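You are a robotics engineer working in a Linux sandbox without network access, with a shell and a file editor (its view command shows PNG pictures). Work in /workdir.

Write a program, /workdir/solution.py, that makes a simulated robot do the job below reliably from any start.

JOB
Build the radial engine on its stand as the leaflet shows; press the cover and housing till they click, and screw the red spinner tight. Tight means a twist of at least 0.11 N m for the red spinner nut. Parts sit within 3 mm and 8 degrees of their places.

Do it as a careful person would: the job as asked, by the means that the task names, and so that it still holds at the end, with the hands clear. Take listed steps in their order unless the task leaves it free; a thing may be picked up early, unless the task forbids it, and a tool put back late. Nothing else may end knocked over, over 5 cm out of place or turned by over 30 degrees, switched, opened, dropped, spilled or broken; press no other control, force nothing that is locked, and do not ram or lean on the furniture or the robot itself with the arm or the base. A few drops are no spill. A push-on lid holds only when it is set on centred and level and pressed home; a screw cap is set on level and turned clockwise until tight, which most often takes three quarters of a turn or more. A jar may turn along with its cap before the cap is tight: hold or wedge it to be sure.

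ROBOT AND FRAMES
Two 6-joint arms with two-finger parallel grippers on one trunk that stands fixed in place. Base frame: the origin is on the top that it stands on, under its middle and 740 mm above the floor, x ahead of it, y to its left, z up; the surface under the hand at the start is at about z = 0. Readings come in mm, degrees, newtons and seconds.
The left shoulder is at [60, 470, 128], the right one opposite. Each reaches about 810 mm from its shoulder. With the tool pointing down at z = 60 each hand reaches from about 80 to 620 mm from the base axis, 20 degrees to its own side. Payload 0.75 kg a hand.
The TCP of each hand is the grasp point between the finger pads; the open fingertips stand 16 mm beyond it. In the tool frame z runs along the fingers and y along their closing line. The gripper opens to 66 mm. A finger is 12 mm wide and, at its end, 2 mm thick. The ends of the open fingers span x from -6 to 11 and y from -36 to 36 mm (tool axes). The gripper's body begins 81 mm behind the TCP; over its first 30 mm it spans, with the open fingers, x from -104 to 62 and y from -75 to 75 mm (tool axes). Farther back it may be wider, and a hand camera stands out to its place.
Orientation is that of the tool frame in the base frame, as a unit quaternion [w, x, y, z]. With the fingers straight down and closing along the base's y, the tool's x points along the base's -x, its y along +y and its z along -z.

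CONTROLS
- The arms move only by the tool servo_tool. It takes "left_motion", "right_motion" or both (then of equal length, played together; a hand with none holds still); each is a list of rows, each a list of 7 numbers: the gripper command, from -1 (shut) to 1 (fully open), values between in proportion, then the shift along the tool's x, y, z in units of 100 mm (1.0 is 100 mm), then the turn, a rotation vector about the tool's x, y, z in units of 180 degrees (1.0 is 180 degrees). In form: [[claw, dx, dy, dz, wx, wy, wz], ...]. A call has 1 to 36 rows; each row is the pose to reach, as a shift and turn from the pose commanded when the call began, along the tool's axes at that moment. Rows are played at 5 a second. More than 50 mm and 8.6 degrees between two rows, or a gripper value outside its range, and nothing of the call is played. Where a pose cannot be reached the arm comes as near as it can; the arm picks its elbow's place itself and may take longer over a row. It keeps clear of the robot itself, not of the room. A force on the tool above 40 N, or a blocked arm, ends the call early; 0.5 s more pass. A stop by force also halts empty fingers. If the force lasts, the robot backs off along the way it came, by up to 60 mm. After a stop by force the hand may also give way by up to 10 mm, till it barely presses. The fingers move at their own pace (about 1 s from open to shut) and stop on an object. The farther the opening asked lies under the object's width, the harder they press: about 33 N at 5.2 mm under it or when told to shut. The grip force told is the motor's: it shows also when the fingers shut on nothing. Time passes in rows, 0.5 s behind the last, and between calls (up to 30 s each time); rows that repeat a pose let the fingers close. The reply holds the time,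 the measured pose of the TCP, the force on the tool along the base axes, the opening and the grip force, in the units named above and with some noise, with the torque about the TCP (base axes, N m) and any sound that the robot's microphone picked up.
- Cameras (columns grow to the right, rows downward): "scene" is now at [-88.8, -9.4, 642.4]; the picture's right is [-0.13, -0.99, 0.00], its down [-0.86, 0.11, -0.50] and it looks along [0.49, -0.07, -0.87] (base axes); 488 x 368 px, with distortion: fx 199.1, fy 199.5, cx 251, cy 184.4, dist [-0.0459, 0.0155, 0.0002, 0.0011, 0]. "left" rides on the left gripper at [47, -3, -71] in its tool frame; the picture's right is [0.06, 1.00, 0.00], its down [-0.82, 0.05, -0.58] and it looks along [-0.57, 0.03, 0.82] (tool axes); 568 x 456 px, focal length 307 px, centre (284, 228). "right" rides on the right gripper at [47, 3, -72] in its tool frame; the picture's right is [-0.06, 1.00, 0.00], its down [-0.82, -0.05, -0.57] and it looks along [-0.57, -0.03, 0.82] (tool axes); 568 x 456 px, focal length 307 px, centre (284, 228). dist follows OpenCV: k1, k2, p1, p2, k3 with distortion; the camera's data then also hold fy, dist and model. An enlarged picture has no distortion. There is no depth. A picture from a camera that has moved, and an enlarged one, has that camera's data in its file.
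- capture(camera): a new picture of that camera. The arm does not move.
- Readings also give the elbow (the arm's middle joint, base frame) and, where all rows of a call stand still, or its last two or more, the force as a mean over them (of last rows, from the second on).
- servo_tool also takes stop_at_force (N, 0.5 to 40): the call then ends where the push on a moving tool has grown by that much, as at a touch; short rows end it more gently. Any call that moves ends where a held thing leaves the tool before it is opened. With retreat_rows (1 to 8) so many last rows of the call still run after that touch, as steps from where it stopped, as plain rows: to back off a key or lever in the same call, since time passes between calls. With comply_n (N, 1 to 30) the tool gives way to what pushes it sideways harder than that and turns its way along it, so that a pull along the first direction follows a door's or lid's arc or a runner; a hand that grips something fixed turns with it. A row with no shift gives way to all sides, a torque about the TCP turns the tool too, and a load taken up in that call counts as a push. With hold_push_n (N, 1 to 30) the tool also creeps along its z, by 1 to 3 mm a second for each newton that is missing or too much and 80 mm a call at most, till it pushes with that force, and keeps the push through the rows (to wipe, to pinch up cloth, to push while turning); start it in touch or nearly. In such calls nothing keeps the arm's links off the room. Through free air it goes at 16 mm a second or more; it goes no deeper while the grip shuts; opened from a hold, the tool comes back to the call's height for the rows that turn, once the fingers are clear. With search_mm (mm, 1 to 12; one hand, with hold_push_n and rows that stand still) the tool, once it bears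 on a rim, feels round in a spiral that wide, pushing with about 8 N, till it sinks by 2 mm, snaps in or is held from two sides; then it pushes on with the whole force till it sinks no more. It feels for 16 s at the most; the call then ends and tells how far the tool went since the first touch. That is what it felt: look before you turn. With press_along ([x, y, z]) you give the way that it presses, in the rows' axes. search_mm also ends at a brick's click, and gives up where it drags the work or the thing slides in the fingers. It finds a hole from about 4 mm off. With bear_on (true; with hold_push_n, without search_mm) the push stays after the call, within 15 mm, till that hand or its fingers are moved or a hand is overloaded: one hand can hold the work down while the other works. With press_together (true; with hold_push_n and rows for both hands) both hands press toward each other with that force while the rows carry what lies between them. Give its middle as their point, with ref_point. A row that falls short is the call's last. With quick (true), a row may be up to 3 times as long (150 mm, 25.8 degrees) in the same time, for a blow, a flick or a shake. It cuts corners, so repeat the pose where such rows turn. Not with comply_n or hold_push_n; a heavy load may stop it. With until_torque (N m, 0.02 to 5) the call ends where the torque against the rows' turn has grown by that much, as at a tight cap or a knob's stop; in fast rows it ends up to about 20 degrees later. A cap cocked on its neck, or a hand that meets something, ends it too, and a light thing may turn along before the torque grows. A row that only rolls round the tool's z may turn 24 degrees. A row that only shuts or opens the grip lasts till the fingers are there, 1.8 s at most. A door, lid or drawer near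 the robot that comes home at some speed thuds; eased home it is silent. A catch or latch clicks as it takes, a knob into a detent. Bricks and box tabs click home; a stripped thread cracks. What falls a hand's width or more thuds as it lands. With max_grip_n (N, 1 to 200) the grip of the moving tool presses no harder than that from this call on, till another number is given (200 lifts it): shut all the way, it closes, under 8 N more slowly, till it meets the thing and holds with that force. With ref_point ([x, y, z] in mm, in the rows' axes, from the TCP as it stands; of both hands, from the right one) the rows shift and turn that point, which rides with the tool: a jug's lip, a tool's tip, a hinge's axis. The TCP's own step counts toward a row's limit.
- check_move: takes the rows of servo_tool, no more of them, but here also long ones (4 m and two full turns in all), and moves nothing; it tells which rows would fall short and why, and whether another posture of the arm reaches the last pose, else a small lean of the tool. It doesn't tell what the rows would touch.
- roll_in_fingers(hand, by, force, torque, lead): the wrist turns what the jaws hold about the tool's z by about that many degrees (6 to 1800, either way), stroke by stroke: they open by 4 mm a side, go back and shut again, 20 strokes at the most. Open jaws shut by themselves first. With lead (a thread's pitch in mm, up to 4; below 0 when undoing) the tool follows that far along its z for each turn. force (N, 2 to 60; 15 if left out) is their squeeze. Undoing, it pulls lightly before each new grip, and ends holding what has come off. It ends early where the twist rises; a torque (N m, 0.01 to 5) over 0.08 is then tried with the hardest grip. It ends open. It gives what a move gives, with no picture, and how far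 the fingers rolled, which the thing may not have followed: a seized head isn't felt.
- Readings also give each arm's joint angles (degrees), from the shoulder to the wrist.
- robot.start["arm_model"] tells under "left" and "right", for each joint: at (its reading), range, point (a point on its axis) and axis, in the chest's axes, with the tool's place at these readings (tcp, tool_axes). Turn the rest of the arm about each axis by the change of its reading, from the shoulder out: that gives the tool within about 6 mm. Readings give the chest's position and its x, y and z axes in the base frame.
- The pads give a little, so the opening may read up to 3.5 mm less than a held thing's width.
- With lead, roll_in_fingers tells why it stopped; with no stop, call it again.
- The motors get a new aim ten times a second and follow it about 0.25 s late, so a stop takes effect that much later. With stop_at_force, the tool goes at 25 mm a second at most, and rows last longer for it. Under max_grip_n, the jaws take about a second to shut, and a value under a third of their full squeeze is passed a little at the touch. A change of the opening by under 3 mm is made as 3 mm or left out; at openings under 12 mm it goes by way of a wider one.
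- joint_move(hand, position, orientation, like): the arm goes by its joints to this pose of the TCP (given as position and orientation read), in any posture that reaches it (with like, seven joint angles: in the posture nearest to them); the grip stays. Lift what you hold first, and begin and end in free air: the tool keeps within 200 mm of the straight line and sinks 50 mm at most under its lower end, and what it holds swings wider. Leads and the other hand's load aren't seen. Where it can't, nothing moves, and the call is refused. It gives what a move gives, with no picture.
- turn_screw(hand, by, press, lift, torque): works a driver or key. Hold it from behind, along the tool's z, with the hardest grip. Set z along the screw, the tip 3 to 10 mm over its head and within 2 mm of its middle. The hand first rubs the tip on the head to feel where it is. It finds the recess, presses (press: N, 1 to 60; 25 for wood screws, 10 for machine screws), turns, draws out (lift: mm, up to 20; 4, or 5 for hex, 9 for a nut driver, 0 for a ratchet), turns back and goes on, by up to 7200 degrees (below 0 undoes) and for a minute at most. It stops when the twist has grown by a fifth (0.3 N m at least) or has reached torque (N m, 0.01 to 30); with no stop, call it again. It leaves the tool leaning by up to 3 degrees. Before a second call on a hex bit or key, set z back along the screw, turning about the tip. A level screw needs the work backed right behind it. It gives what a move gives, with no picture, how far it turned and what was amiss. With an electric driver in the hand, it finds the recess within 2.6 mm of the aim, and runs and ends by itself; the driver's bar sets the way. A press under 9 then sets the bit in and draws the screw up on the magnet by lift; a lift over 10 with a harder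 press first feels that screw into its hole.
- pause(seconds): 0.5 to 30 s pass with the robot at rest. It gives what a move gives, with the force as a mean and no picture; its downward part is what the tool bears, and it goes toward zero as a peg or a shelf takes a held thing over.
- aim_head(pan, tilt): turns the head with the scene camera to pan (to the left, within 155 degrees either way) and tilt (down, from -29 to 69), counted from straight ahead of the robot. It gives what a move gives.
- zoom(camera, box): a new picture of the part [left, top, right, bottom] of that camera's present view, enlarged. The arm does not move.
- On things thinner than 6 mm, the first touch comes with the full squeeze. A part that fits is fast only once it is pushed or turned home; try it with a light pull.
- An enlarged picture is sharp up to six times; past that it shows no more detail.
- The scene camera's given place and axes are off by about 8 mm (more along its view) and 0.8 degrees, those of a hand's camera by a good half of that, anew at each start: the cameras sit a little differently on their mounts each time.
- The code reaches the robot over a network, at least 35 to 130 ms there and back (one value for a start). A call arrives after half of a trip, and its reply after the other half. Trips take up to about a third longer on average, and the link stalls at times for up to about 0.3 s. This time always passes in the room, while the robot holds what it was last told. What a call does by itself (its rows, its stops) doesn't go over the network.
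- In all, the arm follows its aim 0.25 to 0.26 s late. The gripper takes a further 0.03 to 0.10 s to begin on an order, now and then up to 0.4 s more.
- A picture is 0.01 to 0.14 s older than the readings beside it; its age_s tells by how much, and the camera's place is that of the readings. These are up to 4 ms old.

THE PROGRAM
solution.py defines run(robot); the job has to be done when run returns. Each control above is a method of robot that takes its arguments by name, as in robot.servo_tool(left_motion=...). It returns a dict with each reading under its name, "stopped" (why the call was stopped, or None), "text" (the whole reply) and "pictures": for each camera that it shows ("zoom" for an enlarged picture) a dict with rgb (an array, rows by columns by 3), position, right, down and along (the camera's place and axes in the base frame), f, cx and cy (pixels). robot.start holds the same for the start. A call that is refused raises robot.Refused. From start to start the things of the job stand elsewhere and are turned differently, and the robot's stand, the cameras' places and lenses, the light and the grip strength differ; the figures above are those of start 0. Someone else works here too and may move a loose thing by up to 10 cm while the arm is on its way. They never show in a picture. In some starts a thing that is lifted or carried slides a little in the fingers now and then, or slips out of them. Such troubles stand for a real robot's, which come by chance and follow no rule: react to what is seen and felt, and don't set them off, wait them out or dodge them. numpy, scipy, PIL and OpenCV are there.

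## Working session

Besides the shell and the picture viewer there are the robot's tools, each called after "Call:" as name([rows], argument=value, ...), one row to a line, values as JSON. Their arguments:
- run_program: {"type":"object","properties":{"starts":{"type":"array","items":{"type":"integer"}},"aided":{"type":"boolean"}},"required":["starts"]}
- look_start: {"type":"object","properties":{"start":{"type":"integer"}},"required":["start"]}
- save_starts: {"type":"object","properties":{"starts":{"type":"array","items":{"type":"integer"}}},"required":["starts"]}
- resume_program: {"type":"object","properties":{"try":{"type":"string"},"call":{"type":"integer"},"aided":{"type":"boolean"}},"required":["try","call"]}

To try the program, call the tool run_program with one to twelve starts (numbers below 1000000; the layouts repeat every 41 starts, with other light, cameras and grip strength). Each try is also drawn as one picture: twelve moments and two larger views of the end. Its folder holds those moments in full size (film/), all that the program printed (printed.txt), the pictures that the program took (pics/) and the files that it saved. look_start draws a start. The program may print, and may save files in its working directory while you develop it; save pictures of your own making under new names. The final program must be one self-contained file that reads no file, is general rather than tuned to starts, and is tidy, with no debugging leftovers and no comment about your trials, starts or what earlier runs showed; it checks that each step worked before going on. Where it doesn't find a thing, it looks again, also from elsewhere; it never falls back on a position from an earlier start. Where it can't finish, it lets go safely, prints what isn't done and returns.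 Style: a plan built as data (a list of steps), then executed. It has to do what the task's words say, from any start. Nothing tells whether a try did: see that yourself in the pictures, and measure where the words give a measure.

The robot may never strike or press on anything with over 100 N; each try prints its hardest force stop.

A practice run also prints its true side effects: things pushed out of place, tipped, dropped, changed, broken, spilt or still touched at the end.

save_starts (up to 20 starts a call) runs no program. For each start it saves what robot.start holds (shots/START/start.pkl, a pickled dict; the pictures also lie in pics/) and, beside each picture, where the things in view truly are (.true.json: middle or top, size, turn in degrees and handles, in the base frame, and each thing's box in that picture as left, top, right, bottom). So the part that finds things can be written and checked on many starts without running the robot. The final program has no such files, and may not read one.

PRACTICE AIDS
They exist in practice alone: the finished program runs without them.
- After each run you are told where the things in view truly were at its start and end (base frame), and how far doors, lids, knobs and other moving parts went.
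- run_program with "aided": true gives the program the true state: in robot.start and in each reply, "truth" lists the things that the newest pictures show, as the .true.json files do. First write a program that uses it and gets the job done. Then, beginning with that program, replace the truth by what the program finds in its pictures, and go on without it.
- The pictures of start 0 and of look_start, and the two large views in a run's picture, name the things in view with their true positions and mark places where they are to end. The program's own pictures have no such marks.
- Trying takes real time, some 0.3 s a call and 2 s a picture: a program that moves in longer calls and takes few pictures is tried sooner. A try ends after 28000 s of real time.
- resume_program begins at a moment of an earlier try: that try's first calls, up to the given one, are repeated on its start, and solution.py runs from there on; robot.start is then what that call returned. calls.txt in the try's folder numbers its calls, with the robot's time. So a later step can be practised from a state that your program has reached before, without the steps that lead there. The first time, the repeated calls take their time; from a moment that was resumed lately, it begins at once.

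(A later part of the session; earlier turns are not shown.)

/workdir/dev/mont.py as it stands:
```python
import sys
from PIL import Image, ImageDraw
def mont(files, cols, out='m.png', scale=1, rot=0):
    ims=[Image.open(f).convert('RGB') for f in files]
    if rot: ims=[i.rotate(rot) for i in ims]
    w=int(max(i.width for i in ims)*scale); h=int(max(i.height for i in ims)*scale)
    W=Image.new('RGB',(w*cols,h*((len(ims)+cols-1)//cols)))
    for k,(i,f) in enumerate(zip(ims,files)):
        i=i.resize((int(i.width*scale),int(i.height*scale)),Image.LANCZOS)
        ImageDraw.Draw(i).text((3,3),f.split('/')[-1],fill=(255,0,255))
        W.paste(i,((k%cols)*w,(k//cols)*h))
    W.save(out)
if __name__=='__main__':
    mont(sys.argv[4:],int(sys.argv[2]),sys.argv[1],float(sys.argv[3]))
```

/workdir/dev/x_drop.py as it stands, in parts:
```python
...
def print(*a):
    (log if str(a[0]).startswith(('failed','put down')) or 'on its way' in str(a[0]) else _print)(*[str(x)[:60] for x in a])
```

Call:
run_program(starts=[1061,1062,1063,1064,1065,1066,1076,1077,1083,1084,1086,1101], aided=false)

```text
start 1061: the program ran to its end; ended at 1023 s after 791 calls; force stops 0; side effects: none; picture: runs/078_start1061/film.png
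truly, at the start (base frame, mm): finned cylinder middle [337.0, 365.0, 18.0], turned 122.0 degrees; finned cylinder middle [510.0, 378.0, 17.0], turned 11.0 degrees; finned cylinder middle [464.0, 235.0, 18.0], turned 173.0 degrees; finned cylinder middle [522.0, 460.0, 13.0], turned -43.0 degrees; finned cylinder middle [322.0, 249.0, 18.0], turned -116.0 degrees; finned cylinder middle [322.0, 177.0, 18.0], turned 11.0 degrees; finned cylinder middle [174.0, 115.0, 15.0], turned 63.0 degrees; planet gear middle [494.0, -65.0, 12.0], turned -107.0 degrees; planet gear middle [489.0, -217.0, 12.0], turned 10.0 degrees; planet gear middle [525.0, -340.0, 10.0], turned -94.0 degrees; planet gear middle [362.0, -398.0, 12.0], turned -124.0 degrees; wooden propeller middle [230.0, -235.0, 12.0], turned 123.0 degrees; crankcase cover middle [418.0, -199.0, 18.0], turned -90.0 degrees; blue gear housing middle [470.0, -421.0, 36.0], turned 14.0 degrees; red spinner nut middle [246.0, -40.0, 21.0], turned -172.0 degrees; engine stand middle [372.0, 15.0, 40.0], turned -90.0 degrees
truly, at the end (base frame, mm): finned cylinder middle [410.0, -33.0, 58.0], turned -52.0 degrees; finned cylinder middle [411.0, 64.0, 58.0], turned 51.0 degrees; finned cylinder middle [358.0, 76.0, 58.0], turned 102.0 degrees; finned cylinder middle [316.0, -11.0, 58.0], turned -154.0 degrees; finned cylinder middle [433.0, 15.0, 58.0], turned -1.0 degrees; finned cylinder middle [316.0, 43.0, 58.0], turned 154.0 degrees; finned cylinder middle [358.0, -45.0, 58.0], turned -103.0 degrees; wooden propeller middle [371.0, 15.0, 127.0], turned 88.0 degrees; crankcase cover middle [371.0, 16.0, 80.0], turned -2.0 degrees; blue gear housing middle [371.0, 16.0, 110.0], turned 11.0 degrees; red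 spinner nut middle [371.0, 16.0, 150.0], turned -58.0 degrees; grass pack middle [241.0, -655.0, 12.0], turned -91.0 degrees; putty pack middle [309.0, -655.0, 14.0], turned -90.0 degrees; pigment set middle [171.0, -668.0, 17.0], turned -92.0 degrees; red tray middle [300.0, 665.0, 14.0], turned -90.0 degrees; address label middle [330.0, -810.0, 75.0], turned -90.0 degrees
The spinner took 0.21 N m.
The engine is built.

start 1062: the program ran to its end; ended at 1077 s after 815 calls; force stops 0; side effects: none; picture: runs/078_start1062/film.png
truly, at the start (base frame, mm): finned cylinder middle [495.0, 366.0, 18.0], turned -154.0 degrees; finned cylinder middle [374.0, 284.0, 18.0], turned -170.0 degrees; finned cylinder middle [315.0, 229.0, 18.0], turned 44.0 degrees; finned cylinder middle [446.0, 455.0, 15.0], turned 169.0 degrees; finned cylinder middle [377.0, 423.0, 18.0], turned -64.0 degrees; finned cylinder middle [395.0, 209.0, 18.0], turned -22.0 degrees; finned cylinder middle [237.0, 306.0, 18.0], turned -11.0 degrees; planet gear middle [373.0, -185.0, 12.0], turned 85.0 degrees; planet gear middle [334.0, -291.0, 12.0], turned -99.0 degrees; planet gear middle [483.0, -392.0, 12.0], turned -32.0 degrees; planet gear middle [344.0, -388.0, 12.0], turned -60.0 degrees; wooden propeller middle [272.0, -360.0, 12.0], turned -96.0 degrees; crankcase cover middle [445.0, -190.0, 18.0], turned -90.0 degrees; blue gear housing middle [477.0, -303.0, 37.0], turned 32.0 degrees; red spinner nut middle [231.0, -110.0, 21.0], turned 88.0 degrees; engine stand middle [372.0, 15.0, 40.0], turned -90.0 degrees
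truly, at the end (base frame, mm): finned cylinder middle [317.0, 43.0, 58.0], turned 154.0 degrees; finned cylinder middle [434.0, 16.0, 58.0], turned 0.0 degrees; finned cylinder middle [411.0, -33.0, 58.0], turned -52.0 degrees; finned cylinder middle [358.0, -45.0, 58.0], turned -103.0 degrees; finned cylinder middle [316.0, -11.0, 58.0], turned -155.0 degrees; finned cylinder middle [410.0, 64.0, 58.0], turned 52.0 degrees; finned cylinder middle [359.0, 76.0, 58.0], turned 102.0 degrees; wooden propeller middle [372.0, 15.0, 127.0], turned -92.0 degrees; crankcase cover middle [372.0, 16.0, 80.0], turned -3.0 degrees; blue gear housing middle [372.0, 16.0, 110.0], turned 17.0 degrees; red spinner nut middle [372.0, 16.0, 150.0], turned -43.0 degrees; grass pack middle [241.0, -655.0, 12.0], turned -91.0 degrees; putty pack middle [309.0, -655.0, 14.0], turned -90.0 degrees; pigment set middle [171.0, -668.0, 17.0], turned -92.0 degrees; red tray middle [300.0, 665.0, 14.0], turned -90.0 degrees; address label middle [330.0, -810.0, 75.0], turned -90.0 degrees
Trouble: the right arm stopped on its way.
The spinner took 0.15 N m.
The engine is built.

start 1063: the program ran to its end; ended at 1011 s after 775 calls; force stops 0; side effects: none; picture: runs/078_start1063/film.png
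truly, at the start (base frame, mm): finned cylinder middle [496.0, 440.0, 17.0], turned 77.0 degrees; finned cylinder middle [399.0, 320.0, 18.0], turned 139.0 degrees; finned cylinder middle [394.0, 131.0, 18.0], turned -179.0 degrees; finned cylinder middle [313.0, 364.0, 18.0], turned 77.0 degrees; finned cylinder middle [492.0, 321.0, 18.0], turned 90.0 degrees; finned cylinder middle [352.0, 233.0, 18.0], turned 31.0 degrees; finned cylinder middle [230.0, 320.0, 18.0], turned -53.0 degrees; planet gear middle [505.0, -24.0, 12.0], turned -76.0 degrees; planet gear middle [326.0, -265.0, 12.0], turned 5.0 degrees; wooden propeller middle [272.0, -393.0, 12.0], turned -148.0 degrees; crankcase cover middle [442.0, -162.0, 18.0], turned 133.0 degrees; red spinner nut middle [200.0, 81.0, 21.0], turned -21.0 degrees; engine stand middle [372.0, 15.0, 40.0], turned -90.0 degrees; cream work board middle [355.0, 15.0, 3.0], turned -90.0 degrees; radial engine leaflet middle [630.0, 15.0, 133.0], turned -90.0 degrees
truly, at the end (base frame, mm): finned cylinder middle [316.0, 43.0, 58.0], turned 154.0 degrees; finned cylinder middle [434.0, 15.0, 58.0], turned 0.0 degrees; finned cylinder middle [358.0, -45.0, 58.0], turned -104.0 degrees; finned cylinder middle [316.0, -11.0, 58.0], turned -155.0 degrees; finned cylinder middle [410.0, -33.0, 58.0], turned -52.0 degrees; finned cylinder middle [411.0, 63.0, 58.0], turned 51.0 degrees; finned cylinder middle [359.0, 76.0, 58.0], turned 103.0 degrees; wooden propeller middle [372.0, 16.0, 127.0], turned -88.0 degrees; crankcase cover middle [372.0, 15.0, 80.0], turned -92.0 degrees; blue gear housing middle [372.0, 15.0, 110.0], turned -77.0 degrees; red spinner nut middle [372.0, 15.0, 150.0], turned 164.0 degrees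; grass pack middle [241.0, -655.0, 12.0], turned -91.0 degrees; putty pack middle [309.0, -655.0, 14.0], turned -90.0 degrees; pigment set middle [171.0, -668.0, 17.0], turned -92.0 degrees; red tray middle [300.0, 665.0, 14.0], turned -90.0 degrees; address label middle [330.0, -810.0, 75.0], turned -90.0 degrees
The spinner took 0.30 N m.
The engine is built.

start 1064: the program ran to its end; ended at 1071 s after 801 calls; force stops 0; side effects: none; picture: runs/078_start1064/film.png
truly, at the start (base frame, mm): finned cylinder middle [411.0, 457.0, 16.0], turned -135.0 degrees; finned cylinder middle [467.0, 354.0, 18.0], turned 132.0 degrees; finned cylinder middle [345.0, 218.0, 18.0], turned 143.0 degrees; finned cylinder middle [500.0, 460.0, 16.0], turned -71.0 degrees; finned cylinder middle [489.0, 258.0, 18.0], turned -177.0 degrees; finned cylinder middle [505.0, 55.0, 18.0], turned -84.0 degrees; finned cylinder middle [136.0, 96.0, 13.0], turned 107.0 degrees; planet gear middle [362.0, -138.0, 12.0], turned 96.0 degrees; planet gear middle [482.0, -402.0, 12.0], turned 0.0 degrees; planet gear middle [340.0, -241.0, 12.0], turned -115.0 degrees; planet gear middle [430.0, -405.0, 12.0], turned 124.0 degrees; wooden propeller middle [206.0, -210.0, 12.0], turned -102.0 degrees; crankcase cover middle [445.0, -190.0, 18.0], turned -90.0 degrees; blue gear housing middle [445.0, -320.0, 37.0], turned -90.0 degrees; red spinner nut middle [278.0, 322.0, 21.0], turned 140.0 degrees; putty pack middle [309.0, -655.0, 14.0], turned -90.0 degrees
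truly, at the end (base frame, mm): finned cylinder middle [317.0, 42.0, 58.0], turned 155.0 degrees; finned cylinder middle [359.0, -45.0, 58.0], turned -103.0 degrees; finned cylinder middle [434.0, 16.0, 58.0], turned 0.0 degrees; finned cylinder middle [412.0, 64.0, 58.0], turned 51.0 degrees; finned cylinder middle [359.0, 76.0, 58.0], turned 103.0 degrees; finned cylinder middle [411.0, -33.0, 58.0], turned -51.0 degrees; finned cylinder middle [317.0, -12.0, 58.0], turned -154.0 degrees; wooden propeller middle [373.0, 15.0, 127.0], turned 89.0 degrees; crankcase cover middle [373.0, 16.0, 80.0], turned -2.0 degrees; blue gear housing middle [373.0, 16.0, 110.0], turned -95.0 degrees; red spinner nut middle [373.0, 16.0, 150.0], turned -71.0 degrees; grass pack middle [241.0, -655.0, 12.0], turned -91.0 degrees; putty pack middle [309.0, -655.0, 14.0], turned -90.0 degrees; red tray middle [300.0, 665.0, 14.0], turned -90.0 degrees; pigment set middle [171.0, -668.0, 17.0], turned -92.0 degrees; address label middle [330.0, -810.0, 75.0], turned -90.0 degrees
Trouble: the housing is not where it was.
The spinner took 0.17 N m.
The engine is built.

start 1065: the program ran to its end; ended at 1014 s after 799 calls; force stops 0; side effects: none; picture: runs/078_start1065/film.png
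truly, at the start (base frame, mm): finned cylinder middle [400.0, 458.0, 15.0], turned 5.0 degrees; finned cylinder middle [530.0, 305.0, 16.0], turned 50.0 degrees; finned cylinder middle [506.0, -66.0, 18.0], turned -89.0 degrees; finned cylinder middle [335.0, 403.0, 18.0], turned -89.0 degrees; finned cylinder middle [391.0, 320.0, 18.0], turned 47.0 degrees; finned cylinder middle [358.0, 224.0, 18.0], turned 132.0 degrees; finned cylinder middle [216.0, 377.0, 18.0], turned -39.0 degrees; planet gear middle [361.0, -119.0, 12.0], turned -171.0 degrees; planet gear middle [425.0, -373.0, 12.0], turned -16.0 degrees; planet gear middle [378.0, -298.0, 12.0], turned -153.0 degrees; planet gear middle [388.0, -411.0, 12.0], turned 9.0 degrees; wooden propeller middle [211.0, -291.0, 12.0], turned 44.0 degrees; crankcase cover middle [445.0, -190.0, 18.0], turned -90.0 degrees; blue gear housing middle [511.0, -388.0, 36.0], turned -25.0 degrees; red spinner nut middle [283.0, 306.0, 21.0], turned -50.0 degrees; engine stand middle [372.0, 15.0, 40.0], turned -90.0 degrees
truly, at the end (base frame, mm): finned cylinder middle [358.0, 77.0, 58.0], turned 102.0 degrees; finned cylinder middle [434.0, 15.0, 58.0], turned -1.0 degrees; finned cylinder middle [410.0, -33.0, 58.0], turned -52.0 degrees; finned cylinder middle [316.0, 43.0, 58.0], turned 154.0 degrees; finned cylinder middle [316.0, -11.0, 58.0], turned -155.0 degrees; finned cylinder middle [358.0, -44.0, 58.0], turned -103.0 degrees; finned cylinder middle [411.0, 64.0, 58.0], turned 51.0 degrees; wooden propeller middle [371.0, 16.0, 127.0], turned 92.0 degrees; crankcase cover middle [372.0, 16.0, 80.0], turned -2.0 degrees; blue gear housing middle [372.0, 16.0, 110.0], turned -60.0 degrees; red spinner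 nut middle [372.0, 16.0, 150.0], turned 79.0 degrees; grass pack middle [241.0, -655.0, 12.0], turned -91.0 degrees; putty pack middle [309.0, -655.0, 14.0], turned -90.0 degrees; red tray middle [300.0, 665.0, 14.0], turned -90.0 degrees; pigment set middle [171.0, -668.0, 17.0], turned -92.0 degrees; wheel set middle [100.0, -668.0, 15.0], turned -90.0 degrees
The spinner took 0.19 N m.
The engine is built.

start 1066: the program ran to its end; ended at 1033 s after 768 calls; force stops 0; side effects: none; picture: runs/078_start1066/film.png
truly, at the start (base frame, mm): finned cylinder middle [412.0, 372.0, 18.0], turned -38.0 degrees; finned cylinder middle [519.0, 304.0, 17.0], turned 137.0 degrees; finned cylinder middle [423.0, 230.0, 18.0], turned 6.0 degrees; finned cylinder middle [315.0, 415.0, 18.0], turned -14.0 degrees; finned cylinder middle [310.0, 301.0, 18.0], turned -84.0 degrees; finned cylinder middle [320.0, 209.0, 18.0], turned 93.0 degrees; finned cylinder middle [225.0, 386.0, 18.0], turned -36.0 degrees; planet gear middle [331.0, -182.0, 12.0], turned -91.0 degrees; planet gear middle [477.0, -252.0, 12.0], turned -108.0 degrees; planet gear middle [319.0, -429.0, 7.0], turned 159.0 degrees; planet gear middle [404.0, -396.0, 12.0], turned -107.0 degrees; wooden propeller middle [171.0, -311.0, 9.0], turned -166.0 degrees; crankcase cover middle [434.0, -141.0, 18.0], turned -2.0 degrees; blue gear housing middle [482.0, -351.0, 37.0], turned 112.0 degrees; red spinner nut middle [256.0, -90.0, 21.0], turned 94.0 degrees; engine stand middle [372.0, 15.0, 40.0], turned -90.0 degrees
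truly, at the end (base frame, mm): finned cylinder middle [410.0, 64.0, 58.0], turned 52.0 degrees; finned cylinder middle [316.0, 42.0, 58.0], turned 154.0 degrees; finned cylinder middle [410.0, -33.0, 58.0], turned -51.0 degrees; finned cylinder middle [316.0, -11.0, 58.0], turned -155.0 degrees; finned cylinder middle [433.0, 16.0, 58.0], turned -1.0 degrees; finned cylinder middle [358.0, -45.0, 58.0], turned -103.0 degrees; finned cylinder middle [358.0, 76.0, 58.0], turned 103.0 degrees; wooden propeller middle [371.0, 15.0, 127.0], turned 87.0 degrees; crankcase cover middle [371.0, 16.0, 80.0], turned 88.0 degrees; blue gear housing middle [372.0, 15.0, 110.0], turned 125.0 degrees; red spinner nut middle [372.0, 15.0, 150.0], turned -86.0 degrees; putty pack middle [309.0, -655.0, 14.0], turned -90.0 degrees; grass pack middle [241.0, -655.0, 12.0], turned -91.0 degrees; red tray middle [300.0, 665.0, 14.0], turned -90.0 degrees; pigment set middle [171.0, -668.0, 17.0], turned -92.0 degrees; address label middle [330.0, -810.0, 75.0], turned -90.0 degrees
The spinner took 0.21 N m.
The engine is built.

start 1076: the program ran to its end; ended at 998 s after 792 calls; force stops 0; side effects: none; picture: runs/078_start1076/film.png
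truly, at the start (base frame, mm): finned cylinder middle [465.0, 292.0, 18.0], turned 180.0 degrees; finned cylinder middle [504.0, 421.0, 18.0], turned -43.0 degrees; finned cylinder middle [496.0, 206.0, 18.0], turned 93.0 degrees; finned cylinder middle [428.0, 383.0, 18.0], turned 139.0 degrees; finned cylinder middle [326.0, 243.0, 18.0], turned -115.0 degrees; finned cylinder middle [402.0, 180.0, 18.0], turned 74.0 degrees; finned cylinder middle [199.0, 148.0, 18.0], turned -151.0 degrees; planet gear middle [460.0, -109.0, 12.0], turned 86.0 degrees; planet gear middle [312.0, -402.0, 12.0], turned 112.0 degrees; planet gear middle [452.0, -401.0, 12.0], turned 127.0 degrees; planet gear middle [527.0, -262.0, 9.0], turned -157.0 degrees; wooden propeller middle [227.0, -374.0, 12.0], turned -107.0 degrees; crankcase cover middle [445.0, -190.0, 18.0], turned -90.0 degrees; blue gear housing middle [340.0, -239.0, 37.0], turned 86.0 degrees; red spinner nut middle [225.0, 383.0, 21.0], turned 86.0 degrees; engine stand middle [372.0, 15.0, 40.0], turned -90.0 degrees
truly, at the end (base frame, mm): finned cylinder middle [316.0, 42.0, 58.0], turned 154.0 degrees; finned cylinder middle [411.0, -33.0, 58.0], turned -51.0 degrees; finned cylinder middle [358.0, 75.0, 58.0], turned 103.0 degrees; finned cylinder middle [410.0, 64.0, 58.0], turned 52.0 degrees; finned cylinder middle [434.0, 15.0, 58.0], turned 0.0 degrees; finned cylinder middle [316.0, -12.0, 58.0], turned -154.0 degrees; finned cylinder middle [359.0, -45.0, 58.0], turned -102.0 degrees; wooden propeller middle [371.0, 15.0, 127.0], turned 90.0 degrees; crankcase cover middle [372.0, 15.0, 80.0], turned -2.0 degrees; blue gear housing middle [372.0, 15.0, 110.0], turned 67.0 degrees; red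 spinner nut middle [372.0, 15.0, 150.0], turned -134.0 degrees; putty pack middle [309.0, -655.0, 14.0], turned -90.0 degrees; grass pack middle [241.0, -655.0, 12.0], turned -91.0 degrees; red tray middle [300.0, 665.0, 14.0], turned -90.0 degrees; pigment set middle [171.0, -668.0, 17.0], turned -92.0 degrees; address label middle [330.0, -810.0, 75.0], turned -90.0 degrees
The spinner took 0.15 N m.
The engine is built.

start 1077: the program ran to its end; ended at 1029 s after 799 calls; force stops 0; side effects: none; picture: runs/078_start1077/film.png
truly, at the start (base frame, mm): finned cylinder middle [517.0, 438.0, 17.0], turned -90.0 degrees; finned cylinder middle [312.0, 269.0, 18.0], turned 54.0 degrees; finned cylinder middle [327.0, 189.0, 18.0], turned -107.0 degrees; finned cylinder middle [462.0, 297.0, 18.0], turned -39.0 degrees; finned cylinder middle [454.0, 423.0, 18.0], turned 111.0 degrees; finned cylinder middle [395.0, 199.0, 18.0], turned -169.0 degrees; finned cylinder middle [236.0, 237.0, 18.0], turned 135.0 degrees; planet gear middle [326.0, -160.0, 12.0], turned -45.0 degrees; planet gear middle [519.0, -341.0, 12.0], turned 62.0 degrees; planet gear middle [339.0, -404.0, 12.0], turned 43.0 degrees; planet gear middle [532.0, -301.0, 7.0], turned -71.0 degrees; wooden propeller middle [180.0, -21.0, 10.0], turned -67.0 degrees; crankcase cover middle [439.0, -210.0, 18.0], turned 23.0 degrees; blue gear housing middle [429.0, -422.0, 36.0], turned -9.0 degrees; red spinner nut middle [236.0, 457.0, 18.0], turned -75.0 degrees; engine stand middle [372.0, 15.0, 40.0], turned -90.0 degrees
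truly, at the end (base frame, mm): finned cylinder middle [315.0, -11.0, 58.0], turned -154.0 degrees; finned cylinder middle [316.0, 43.0, 58.0], turned 153.0 degrees; finned cylinder middle [358.0, 76.0, 58.0], turned 101.0 degrees; finned cylinder middle [433.0, 15.0, 58.0], turned -1.0 degrees; finned cylinder middle [410.0, -33.0, 58.0], turned -52.0 degrees; finned cylinder middle [411.0, 64.0, 58.0], turned 51.0 degrees; finned cylinder middle [358.0, -45.0, 58.0], turned -103.0 degrees; wooden propeller middle [372.0, 15.0, 127.0], turned -91.0 degrees; crankcase cover middle [371.0, 15.0, 80.0], turned 87.0 degrees; blue gear housing middle [371.0, 15.0, 110.0], turned -31.0 degrees; red spinner nut middle [371.0, 15.0, 150.0], turned -89.0 degrees; putty pack middle [309.0, -655.0, 14.0], turned -90.0 degrees; grass pack middle [241.0, -655.0, 12.0], turned -91.0 degrees; red tray middle [300.0, 665.0, 14.0], turned -90.0 degrees; pigment set middle [171.0, -668.0, 17.0], turned -92.0 degrees; address label middle [330.0, -810.0, 75.0], turned -90.0 degrees
Trouble: the gear is not in the fingers.
The spinner took 0.18 N m.
The engine is built.

start 1083: the program ran to its end; ended at 980 s after 760 calls; force stops 0; side effects: none; picture: runs/078_start1083/film.png
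truly, at the start (base frame, mm): finned cylinder middle [350.0, 464.0, 16.0], turned -87.0 degrees; finned cylinder middle [533.0, 318.0, 15.0], turned 99.0 degrees; finned cylinder middle [451.0, 222.0, 18.0], turned -52.0 degrees; finned cylinder middle [461.0, 453.0, 16.0], turned 119.0 degrees; finned cylinder middle [431.0, 370.0, 18.0], turned -66.0 degrees; finned cylinder middle [362.0, 182.0, 18.0], turned 171.0 degrees; finned cylinder middle [227.0, 454.0, 16.0], turned -97.0 degrees; planet gear middle [356.0, -189.0, 12.0], turned -177.0 degrees; planet gear middle [333.0, -427.0, 7.0], turned 169.0 degrees; planet gear middle [372.0, -413.0, 12.0], turned -148.0 degrees; planet gear middle [316.0, -267.0, 12.0], turned -111.0 degrees; wooden propeller middle [220.0, -37.0, 12.0], turned -85.0 degrees; crankcase cover middle [445.0, -190.0, 18.0], turned -90.0 degrees; blue gear housing middle [425.0, -323.0, 37.0], turned 28.0 degrees; red spinner nut middle [208.0, 240.0, 21.0], turned 168.0 degrees; putty pack middle [309.0, -655.0, 14.0], turned -90.0 degrees
truly, at the end (base frame, mm): finned cylinder middle [315.0, -11.0, 58.0], turned -155.0 degrees; finned cylinder middle [358.0, 76.0, 58.0], turned 103.0 degrees; finned cylinder middle [315.0, 42.0, 58.0], turned 155.0 degrees; finned cylinder middle [410.0, -33.0, 58.0], turned -51.0 degrees; finned cylinder middle [410.0, 64.0, 58.0], turned 51.0 degrees; finned cylinder middle [357.0, -45.0, 58.0], turned -103.0 degrees; finned cylinder middle [433.0, 15.0, 58.0], turned 0.0 degrees; wooden propeller middle [371.0, 15.0, 127.0], turned 88.0 degrees; crankcase cover middle [371.0, 16.0, 80.0], turned -2.0 degrees; blue gear housing middle [371.0, 16.0, 110.0], turned 35.0 degrees; red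 spinner nut middle [371.0, 16.0, 150.0], turned -21.0 degrees; grass pack middle [241.0, -655.0, 12.0], turned -91.0 degrees; putty pack middle [309.0, -655.0, 14.0], turned -90.0 degrees; red tray middle [300.0, 665.0, 14.0], turned -90.0 degrees; pigment set middle [171.0, -668.0, 17.0], turned -92.0 degrees; address label middle [330.0, -810.0, 75.0], turned -90.0 degrees
The spinner took 0.22 N m.
The engine is built.

start 1084: the program ran to its end; ended at 1015 s after 805 calls; force stops 0; side effects: none; picture: runs/078_start1084/film.png
truly, at the start (base frame, mm): finned cylinder middle [520.0, 266.0, 17.0], turned -47.0 degrees; finned cylinder middle [512.0, 425.0, 18.0], turned 87.0 degrees; finned cylinder middle [487.0, -11.0, 18.0], turned -79.0 degrees; finned cylinder middle [398.0, 275.0, 18.0], turned -29.0 degrees; finned cylinder middle [443.0, 354.0, 18.0], turned 43.0 degrees; finned cylinder middle [417.0, 209.0, 18.0], turned -14.0 degrees; finned cylinder middle [218.0, 399.0, 18.0], turned 129.0 degrees; planet gear middle [363.0, -98.0, 12.0], turned 86.0 degrees; planet gear middle [371.0, -392.0, 12.0], turned -100.0 degrees; wooden propeller middle [247.0, -334.0, 12.0], turned 71.0 degrees; crankcase cover middle [440.0, -204.0, 18.0], turned 13.0 degrees; blue gear housing middle [445.0, -320.0, 37.0], turned -90.0 degrees; red spinner nut middle [253.0, 14.0, 21.0], turned 19.0 degrees; engine stand middle [372.0, 15.0, 40.0], turned -90.0 degrees; cream work board middle [355.0, 15.0, 3.0], turned -90.0 degrees; radial engine leaflet middle [630.0, 15.0, 133.0], turned -90.0 degrees
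truly, at the end (base frame, mm): finned cylinder middle [358.0, -44.0, 58.0], turned -103.0 degrees; finned cylinder middle [410.0, 65.0, 58.0], turned 52.0 degrees; finned cylinder middle [410.0, -32.0, 58.0], turned -51.0 degrees; finned cylinder middle [316.0, 43.0, 58.0], turned 154.0 degrees; finned cylinder middle [358.0, 76.0, 58.0], turned 103.0 degrees; finned cylinder middle [316.0, -11.0, 58.0], turned -154.0 degrees; finned cylinder middle [434.0, 16.0, 58.0], turned 0.0 degrees; wooden propeller middle [371.0, 16.0, 127.0], turned 86.0 degrees; crankcase cover middle [371.0, 16.0, 80.0], turned -2.0 degrees; blue gear housing middle [371.0, 16.0, 110.0], turned -125.0 degrees; red spinner nut middle [371.0, 16.0, 150.0], turned 150.0 degrees; putty pack middle [309.0, -655.0, 14.0], turned -90.0 degrees; grass pack middle [241.0, -655.0, 12.0], turned -91.0 degrees; red tray middle [300.0, 665.0, 14.0], turned -90.0 degrees; pigment set middle [171.0, -668.0, 17.0], turned -92.0 degrees; address label middle [330.0, -810.0, 75.0], turned -90.0 degrees
Trouble: the cylinder is not where it was.
The spinner took 0.18 N m.
The engine is built.

start 1086: the program ran to its end; ended at 1191 s after 941 calls; force stops 0; side effects: none; picture: runs/078_start1086/film.png
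truly, at the start (base frame, mm): finned cylinder middle [465.0, 457.0, 16.0], turned 156.0 degrees; finned cylinder middle [420.0, 302.0, 18.0], turned 86.0 degrees; finned cylinder middle [481.0, 193.0, 18.0], turned -68.0 degrees; finned cylinder middle [425.0, 373.0, 18.0], turned 65.0 degrees; finned cylinder middle [308.0, 452.0, 16.0], turned -24.0 degrees; finned cylinder middle [398.0, 208.0, 18.0], turned 20.0 degrees; finned cylinder middle [216.0, 254.0, 18.0], turned -137.0 degrees; planet gear middle [494.0, -41.0, 12.0], turned -101.0 degrees; planet gear middle [328.0, -385.0, 12.0], turned 141.0 degrees; planet gear middle [365.0, -298.0, 12.0], turned 103.0 degrees; wooden propeller middle [104.0, -193.0, 7.0], turned -80.0 degrees; crankcase cover middle [435.0, -194.0, 18.0], turned -157.0 degrees; blue gear housing middle [445.0, -320.0, 37.0], turned -90.0 degrees; red spinner nut middle [304.0, 270.0, 21.0], turned -118.0 degrees; engine stand middle [372.0, 15.0, 40.0], turned -90.0 degrees; cream work board middle [355.0, 15.0, 3.0], turned -90.0 degrees
truly, at the end (base frame, mm): finned cylinder middle [315.0, -10.0, 58.0], turned -154.0 degrees; finned cylinder middle [433.0, 17.0, 58.0], turned 0.0 degrees; finned cylinder middle [357.0, -44.0, 58.0], turned -104.0 degrees; finned cylinder middle [410.0, -32.0, 58.0], turned -51.0 degrees; finned cylinder middle [410.0, 65.0, 58.0], turned 51.0 degrees; finned cylinder middle [358.0, 77.0, 58.0], turned 103.0 degrees; finned cylinder middle [316.0, 44.0, 58.0], turned 154.0 degrees; wooden propeller middle [371.0, 16.0, 127.0], turned 87.0 degrees; crankcase cover middle [371.0, 17.0, 80.0], turned -92.0 degrees; blue gear housing middle [371.0, 17.0, 110.0], turned -116.0 degrees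; red spinner nut middle [371.0, 17.0, 150.0], turned 43.0 degrees; grass pack middle [241.0, -655.0, 12.0], turned -91.0 degrees; putty pack middle [309.0, -655.0, 14.0], turned -90.0 degrees; pigment set middle [171.0, -668.0, 17.0], turned -92.0 degrees; red tray middle [300.0, 665.0, 14.0], turned -90.0 degrees; address label middle [330.0, -810.0, 75.0], turned -90.0 degrees
Trouble: the spinner has turned in the fingers.
Trouble: a catch has come open.
The spinner took 0.15 N m.
The engine is built.

start 1101: the program ran to its end; ended at 1071 s after 869 calls; force stops 0; side effects: none; picture: runs/078_start1101/film.png
truly, at the start (base frame, mm): finned cylinder middle [500.0, 346.0, 18.0], turned 176.0 degrees; finned cylinder middle [386.0, 445.0, 18.0], turned -161.0 degrees; finned cylinder middle [476.0, 208.0, 18.0], turned 41.0 degrees; finned cylinder middle [384.0, 291.0, 18.0], turned -115.0 degrees; finned cylinder middle [506.0, 451.0, 17.0], turned -116.0 degrees; finned cylinder middle [362.0, 155.0, 18.0], turned 99.0 degrees; finned cylinder middle [274.0, 295.0, 18.0], turned 10.0 degrees; planet gear middle [351.0, -204.0, 12.0], turned 55.0 degrees; planet gear middle [452.0, -395.0, 12.0], turned -42.0 degrees; planet gear middle [348.0, -381.0, 12.0], turned 116.0 degrees; planet gear middle [343.0, -292.0, 12.0], turned 87.0 degrees; wooden propeller middle [176.0, -128.0, 7.0], turned -83.0 degrees; crankcase cover middle [440.0, -166.0, 18.0], turned -160.0 degrees; blue gear housing middle [499.0, -289.0, 37.0], turned -82.0 degrees; red spinner nut middle [219.0, 456.0, 18.0], turned -91.0 degrees; engine stand middle [372.0, 15.0, 40.0], turned -90.0 degrees
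truly, at the end (base frame, mm): finned cylinder middle [316.0, -11.0, 58.0], turned -155.0 degrees; finned cylinder middle [359.0, 76.0, 58.0], turned 102.0 degrees; finned cylinder middle [411.0, -33.0, 58.0], turned -52.0 degrees; finned cylinder middle [358.0, -45.0, 58.0], turned -103.0 degrees; finned cylinder middle [434.0, 14.0, 58.0], turned -1.0 degrees; finned cylinder middle [411.0, 64.0, 58.0], turned 51.0 degrees; finned cylinder middle [317.0, 43.0, 58.0], turned 154.0 degrees; wooden propeller middle [372.0, 16.0, 127.0], turned -88.0 degrees; crankcase cover middle [372.0, 15.0, 80.0], turned -92.0 degrees; blue gear housing middle [372.0, 15.0, 110.0], turned -138.0 degrees; red spinner nut middle [372.0, 15.0, 150.0], turned -164.0 degrees; putty pack middle [309.0, -655.0, 14.0], turned -90.0 degrees; grass pack middle [241.0, -655.0, 12.0], turned -91.0 degrees; red tray middle [300.0, 665.0, 14.0], turned -90.0 degrees; pigment set middle [171.0, -668.0, 17.0], turned -92.0 degrees; address label middle [330.0, -810.0, 75.0], turned -90.0 degrees
Trouble: the cylinder has turned in the fingers.
The spinner took 0.13 N m.
The engine is built.
```

```bash
cd /workdir && rm -f m.png && cat dev/gears.py | head -20 && python3 dev/gears.py 078
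```

```text
import sys,glob,cv2,json,numpy as np
out=[]
for d in sorted(glob.glob(f'/workdir/runs/{sys.argv[1]}_start*')):
    f=sorted(glob.glob(d+'/pics/*t.png'),key=lambda p:int(p.split('/')[-1].split('_')[0]))
    last=None
    for p in f[len(f)//2:]:
        im=cv2.imread(p); h=cv2.cvtColor(im,cv2.COLOR_BGR2HSV)
        blue=((h[...,0]>95)&(h[...,0]<125)&(h[...,1]>90))[70:130,250:340].mean()
        if blue>.6: break
        c=json.load(open(p[:-3]+'json'))
        if np.hypot(c['position'][0]-372,c['position'][1]-15)<125: last=p,im
    im=cv2.resize(last[1][:260,100:470],None,fx=.9,fy=.9); cv2.putText(im,d.split('start')[-1]+' '+last[0].split('/')[-1],(3,228),0,.5,(255,0,255),1); out.append(im)
while len(out)%4: out.append(out[0]*0)
cv2.imwrite('/workdir/m.png',np.vstack([np.hstack(out[i:i+4]) for i in range(0,len(out),4)]))
```

View /workdir/m.png

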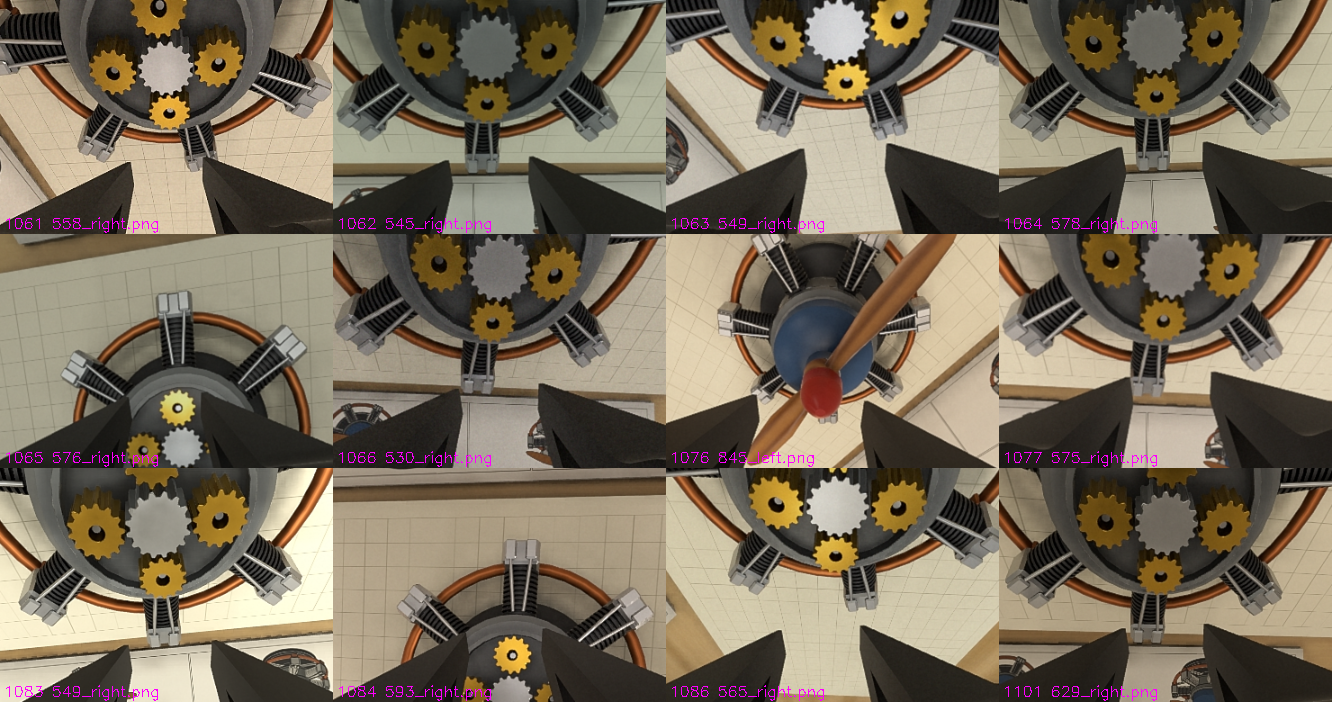

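```bash
cd /workdir && cat src/[a-y]_*.py | cmp - solution.py && cmp final_078.py solution.py && echo same && python3 dev/unused.py solution.py; awk 'length>120' solution.py | wc -l; wc -l solution.py; grep -n "open(\|np.load\|pickle\|truth\|imwrite\|\.save(" solution.py; ls -d */078_* 2>/dev/null | head -20
```

```text
same
unused: ['run']
attrs never read: set()
0
1606 solution.py
runs/078_start1061
runs/078_start1062
runs/078_start1063
runs/078_start1064
runs/078_start1065
runs/078_start1066
runs/078_start1076
runs/078_start1077
runs/078_start1083
runs/078_start1084
runs/078_start1086
runs/078_start1101
```

```bash
cd /workdir && cat /tmp/pre.py; for d in $(ls -d */078_* 2>/dev/null); do echo "== $d"; cat $d/printed.txt | tail -25; done | cut -c1-200 | head -300
```

```text
import sys,glob
s,n,k=sys.argv[1],int(sys.argv[2]),int(sys.argv[3])
f=sorted(glob.glob(f'/workdir/runs/{s}/pics/*.png'),key=lambda p:int(p.split('/')[-1].split('_')[0]))
sc=[i for i,p in enumerate(f) if 'scene' in p]
i=sc[n]
print(*f[i-k:i], *f[i+5:i+9][::2])
== runs/078_start1061
The spinner took 0.21 N m.
The engine is built.
== runs/078_start1062
Trouble: the right arm stopped on its way.
The spinner took 0.15 N m.
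The engine is built.
== runs/078_start1063
The spinner took 0.30 N m.
The engine is built.
== runs/078_start1064
Trouble: the housing is not where it was.
The spinner took 0.17 N m.
The engine is built.
== runs/078_start1065
The spinner took 0.19 N m.
The engine is built.
== runs/078_start1066
The spinner took 0.21 N m.
The engine is built.
== runs/078_start1076
The spinner took 0.15 N m.
The engine is built.
== runs/078_start1077
Trouble: the gear is not in the fingers.
The spinner took 0.18 N m.
The engine is built.
== runs/078_start1083
The spinner took 0.22 N m.
The engine is built.
== runs/078_start1084
Trouble: the cylinder is not where it was.
The spinner took 0.18 N m.
The engine is built.
== runs/078_start1086
Trouble: the spinner has turned in the fingers.
Trouble: a catch has come open.
The spinner took 0.15 N m.
The engine is built.
== runs/078_start1101
Trouble: the cylinder has turned in the fingers.
The spinner took 0.13 N m.
The engine is built.
```

```bash
cd /workdir && grep -n -i "thud\|left the\|leaves\|slip\|stopp" runs/078_start1062/calls.txt | cut -c1-300 | head; echo ---; grep -n -i "thud\|left the\|leaves\|slip\|stopp" runs/078_start1077/calls.txt | cut -c1-300| head; echo ---; head -5 runs/078_start1062/calls.txt | cut -c1-300; ls runs/078_start1062 ; rm -f m.png; python3 dev/mont.py m.png 3 0.8 $(python3 /tmp/pre.py 078_start1062 2 4) $(python3 /tmp/pre.py 078_start1077 2 4)
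```

```text
---
---
1 0.8 s joint_move
2 3.9 s servo_tool
3 4.7 s joint_move
4 9.3 s servo_tool
5 10.4 s aim_head
calls.txt
film
film.png
pics
printed.txt
solution.py
```

View /workdir/m.png

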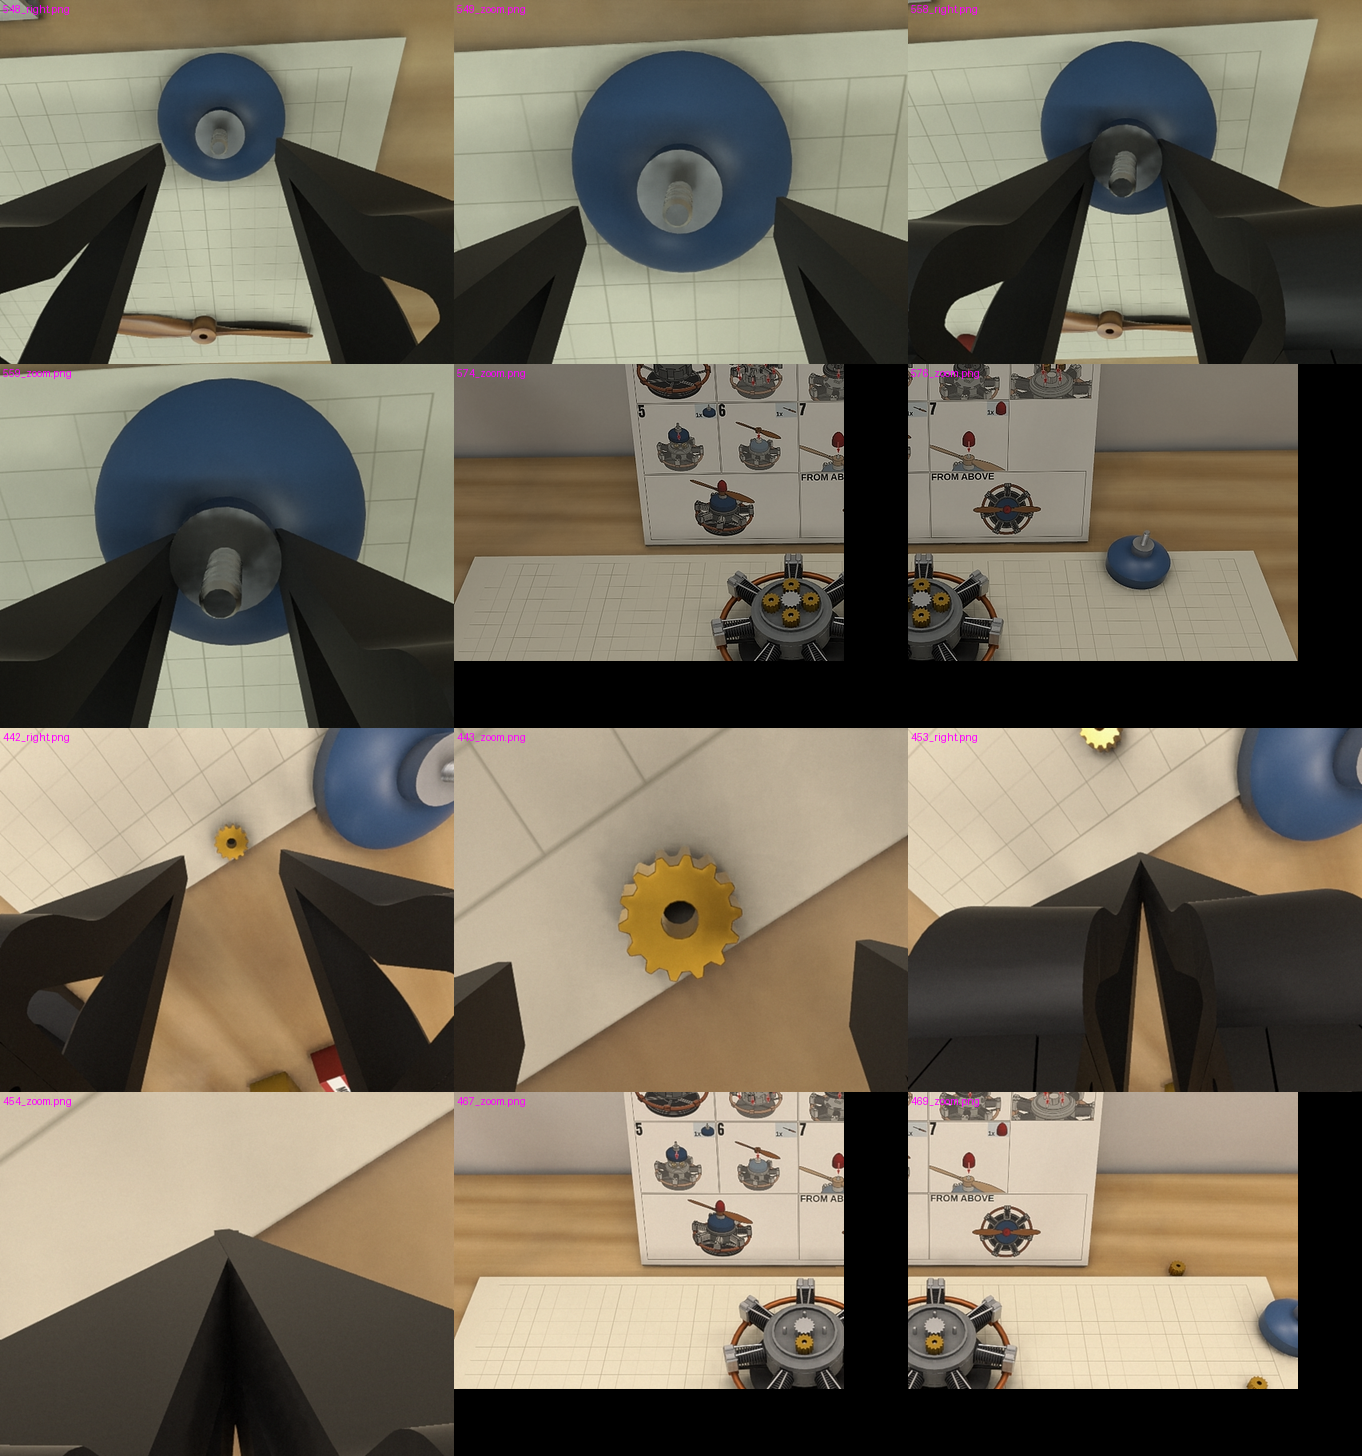

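```bash
cd /workdir && cat > /tmp/g76.py <<'E'
import glob,sys,cv2,numpy as np
out=[]
for s in sys.argv[1:]:
    f=sorted(glob.glob(f'/workdir/runs/078_start{s}/pics/*.png'),key=lambda p:int(p.split('/')[-1].split('_')[0]))
    best=None
    for p in f[::-1]:
        if 'scene' in p or 'zoom' in p: continue
        im=cv2.imread(p); h=cv2.cvtColor(im,cv2.COLOR_BGR2HSV)
        y=((h[...,0]>=18)&(h[...,0]<=32)&(h[...,1]>170)&(h[...,2]>70)).sum()
        b=((h[...,0]>=98)&(h[...,0]<=120)&(h[...,1]>110)).sum()
        g=((h[...,1]<45)&(h[...,2]>60)&(h[...,2]<150)).sum()
        if y>2000 and b<6000:
            best=p;break
    out.append(best)
print(*[o for o in out if o])
E
rm -f m.png; F=$(python3 /tmp/g76.py 1061 1062 1063 1064 1065 1066 1076 1077 1083 1084 1086 1101); echo $F | tr ' ' '\n'; python3 dev/mont.py m.png 3 0.8 $F
```

```text
/workdir/runs/078_start1061/pics/558_right.png
/workdir/runs/078_start1062/pics/545_right.png
/workdir/runs/078_start1063/pics/549_right.png
/workdir/runs/078_start1064/pics/578_right.png
/workdir/runs/078_start1065/pics/560_right.png
/workdir/runs/078_start1066/pics/530_right.png
/workdir/runs/078_start1076/pics/579_right.png
/workdir/runs/078_start1077/pics/575_right.png
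/workdir/runs/078_start1083/pics/549_right.png
/workdir/runs/078_start1084/pics/593_right.png
/workdir/runs/078_start1086/pics/565_right.png
/workdir/runs/078_start1101/pics/629_right.png
```

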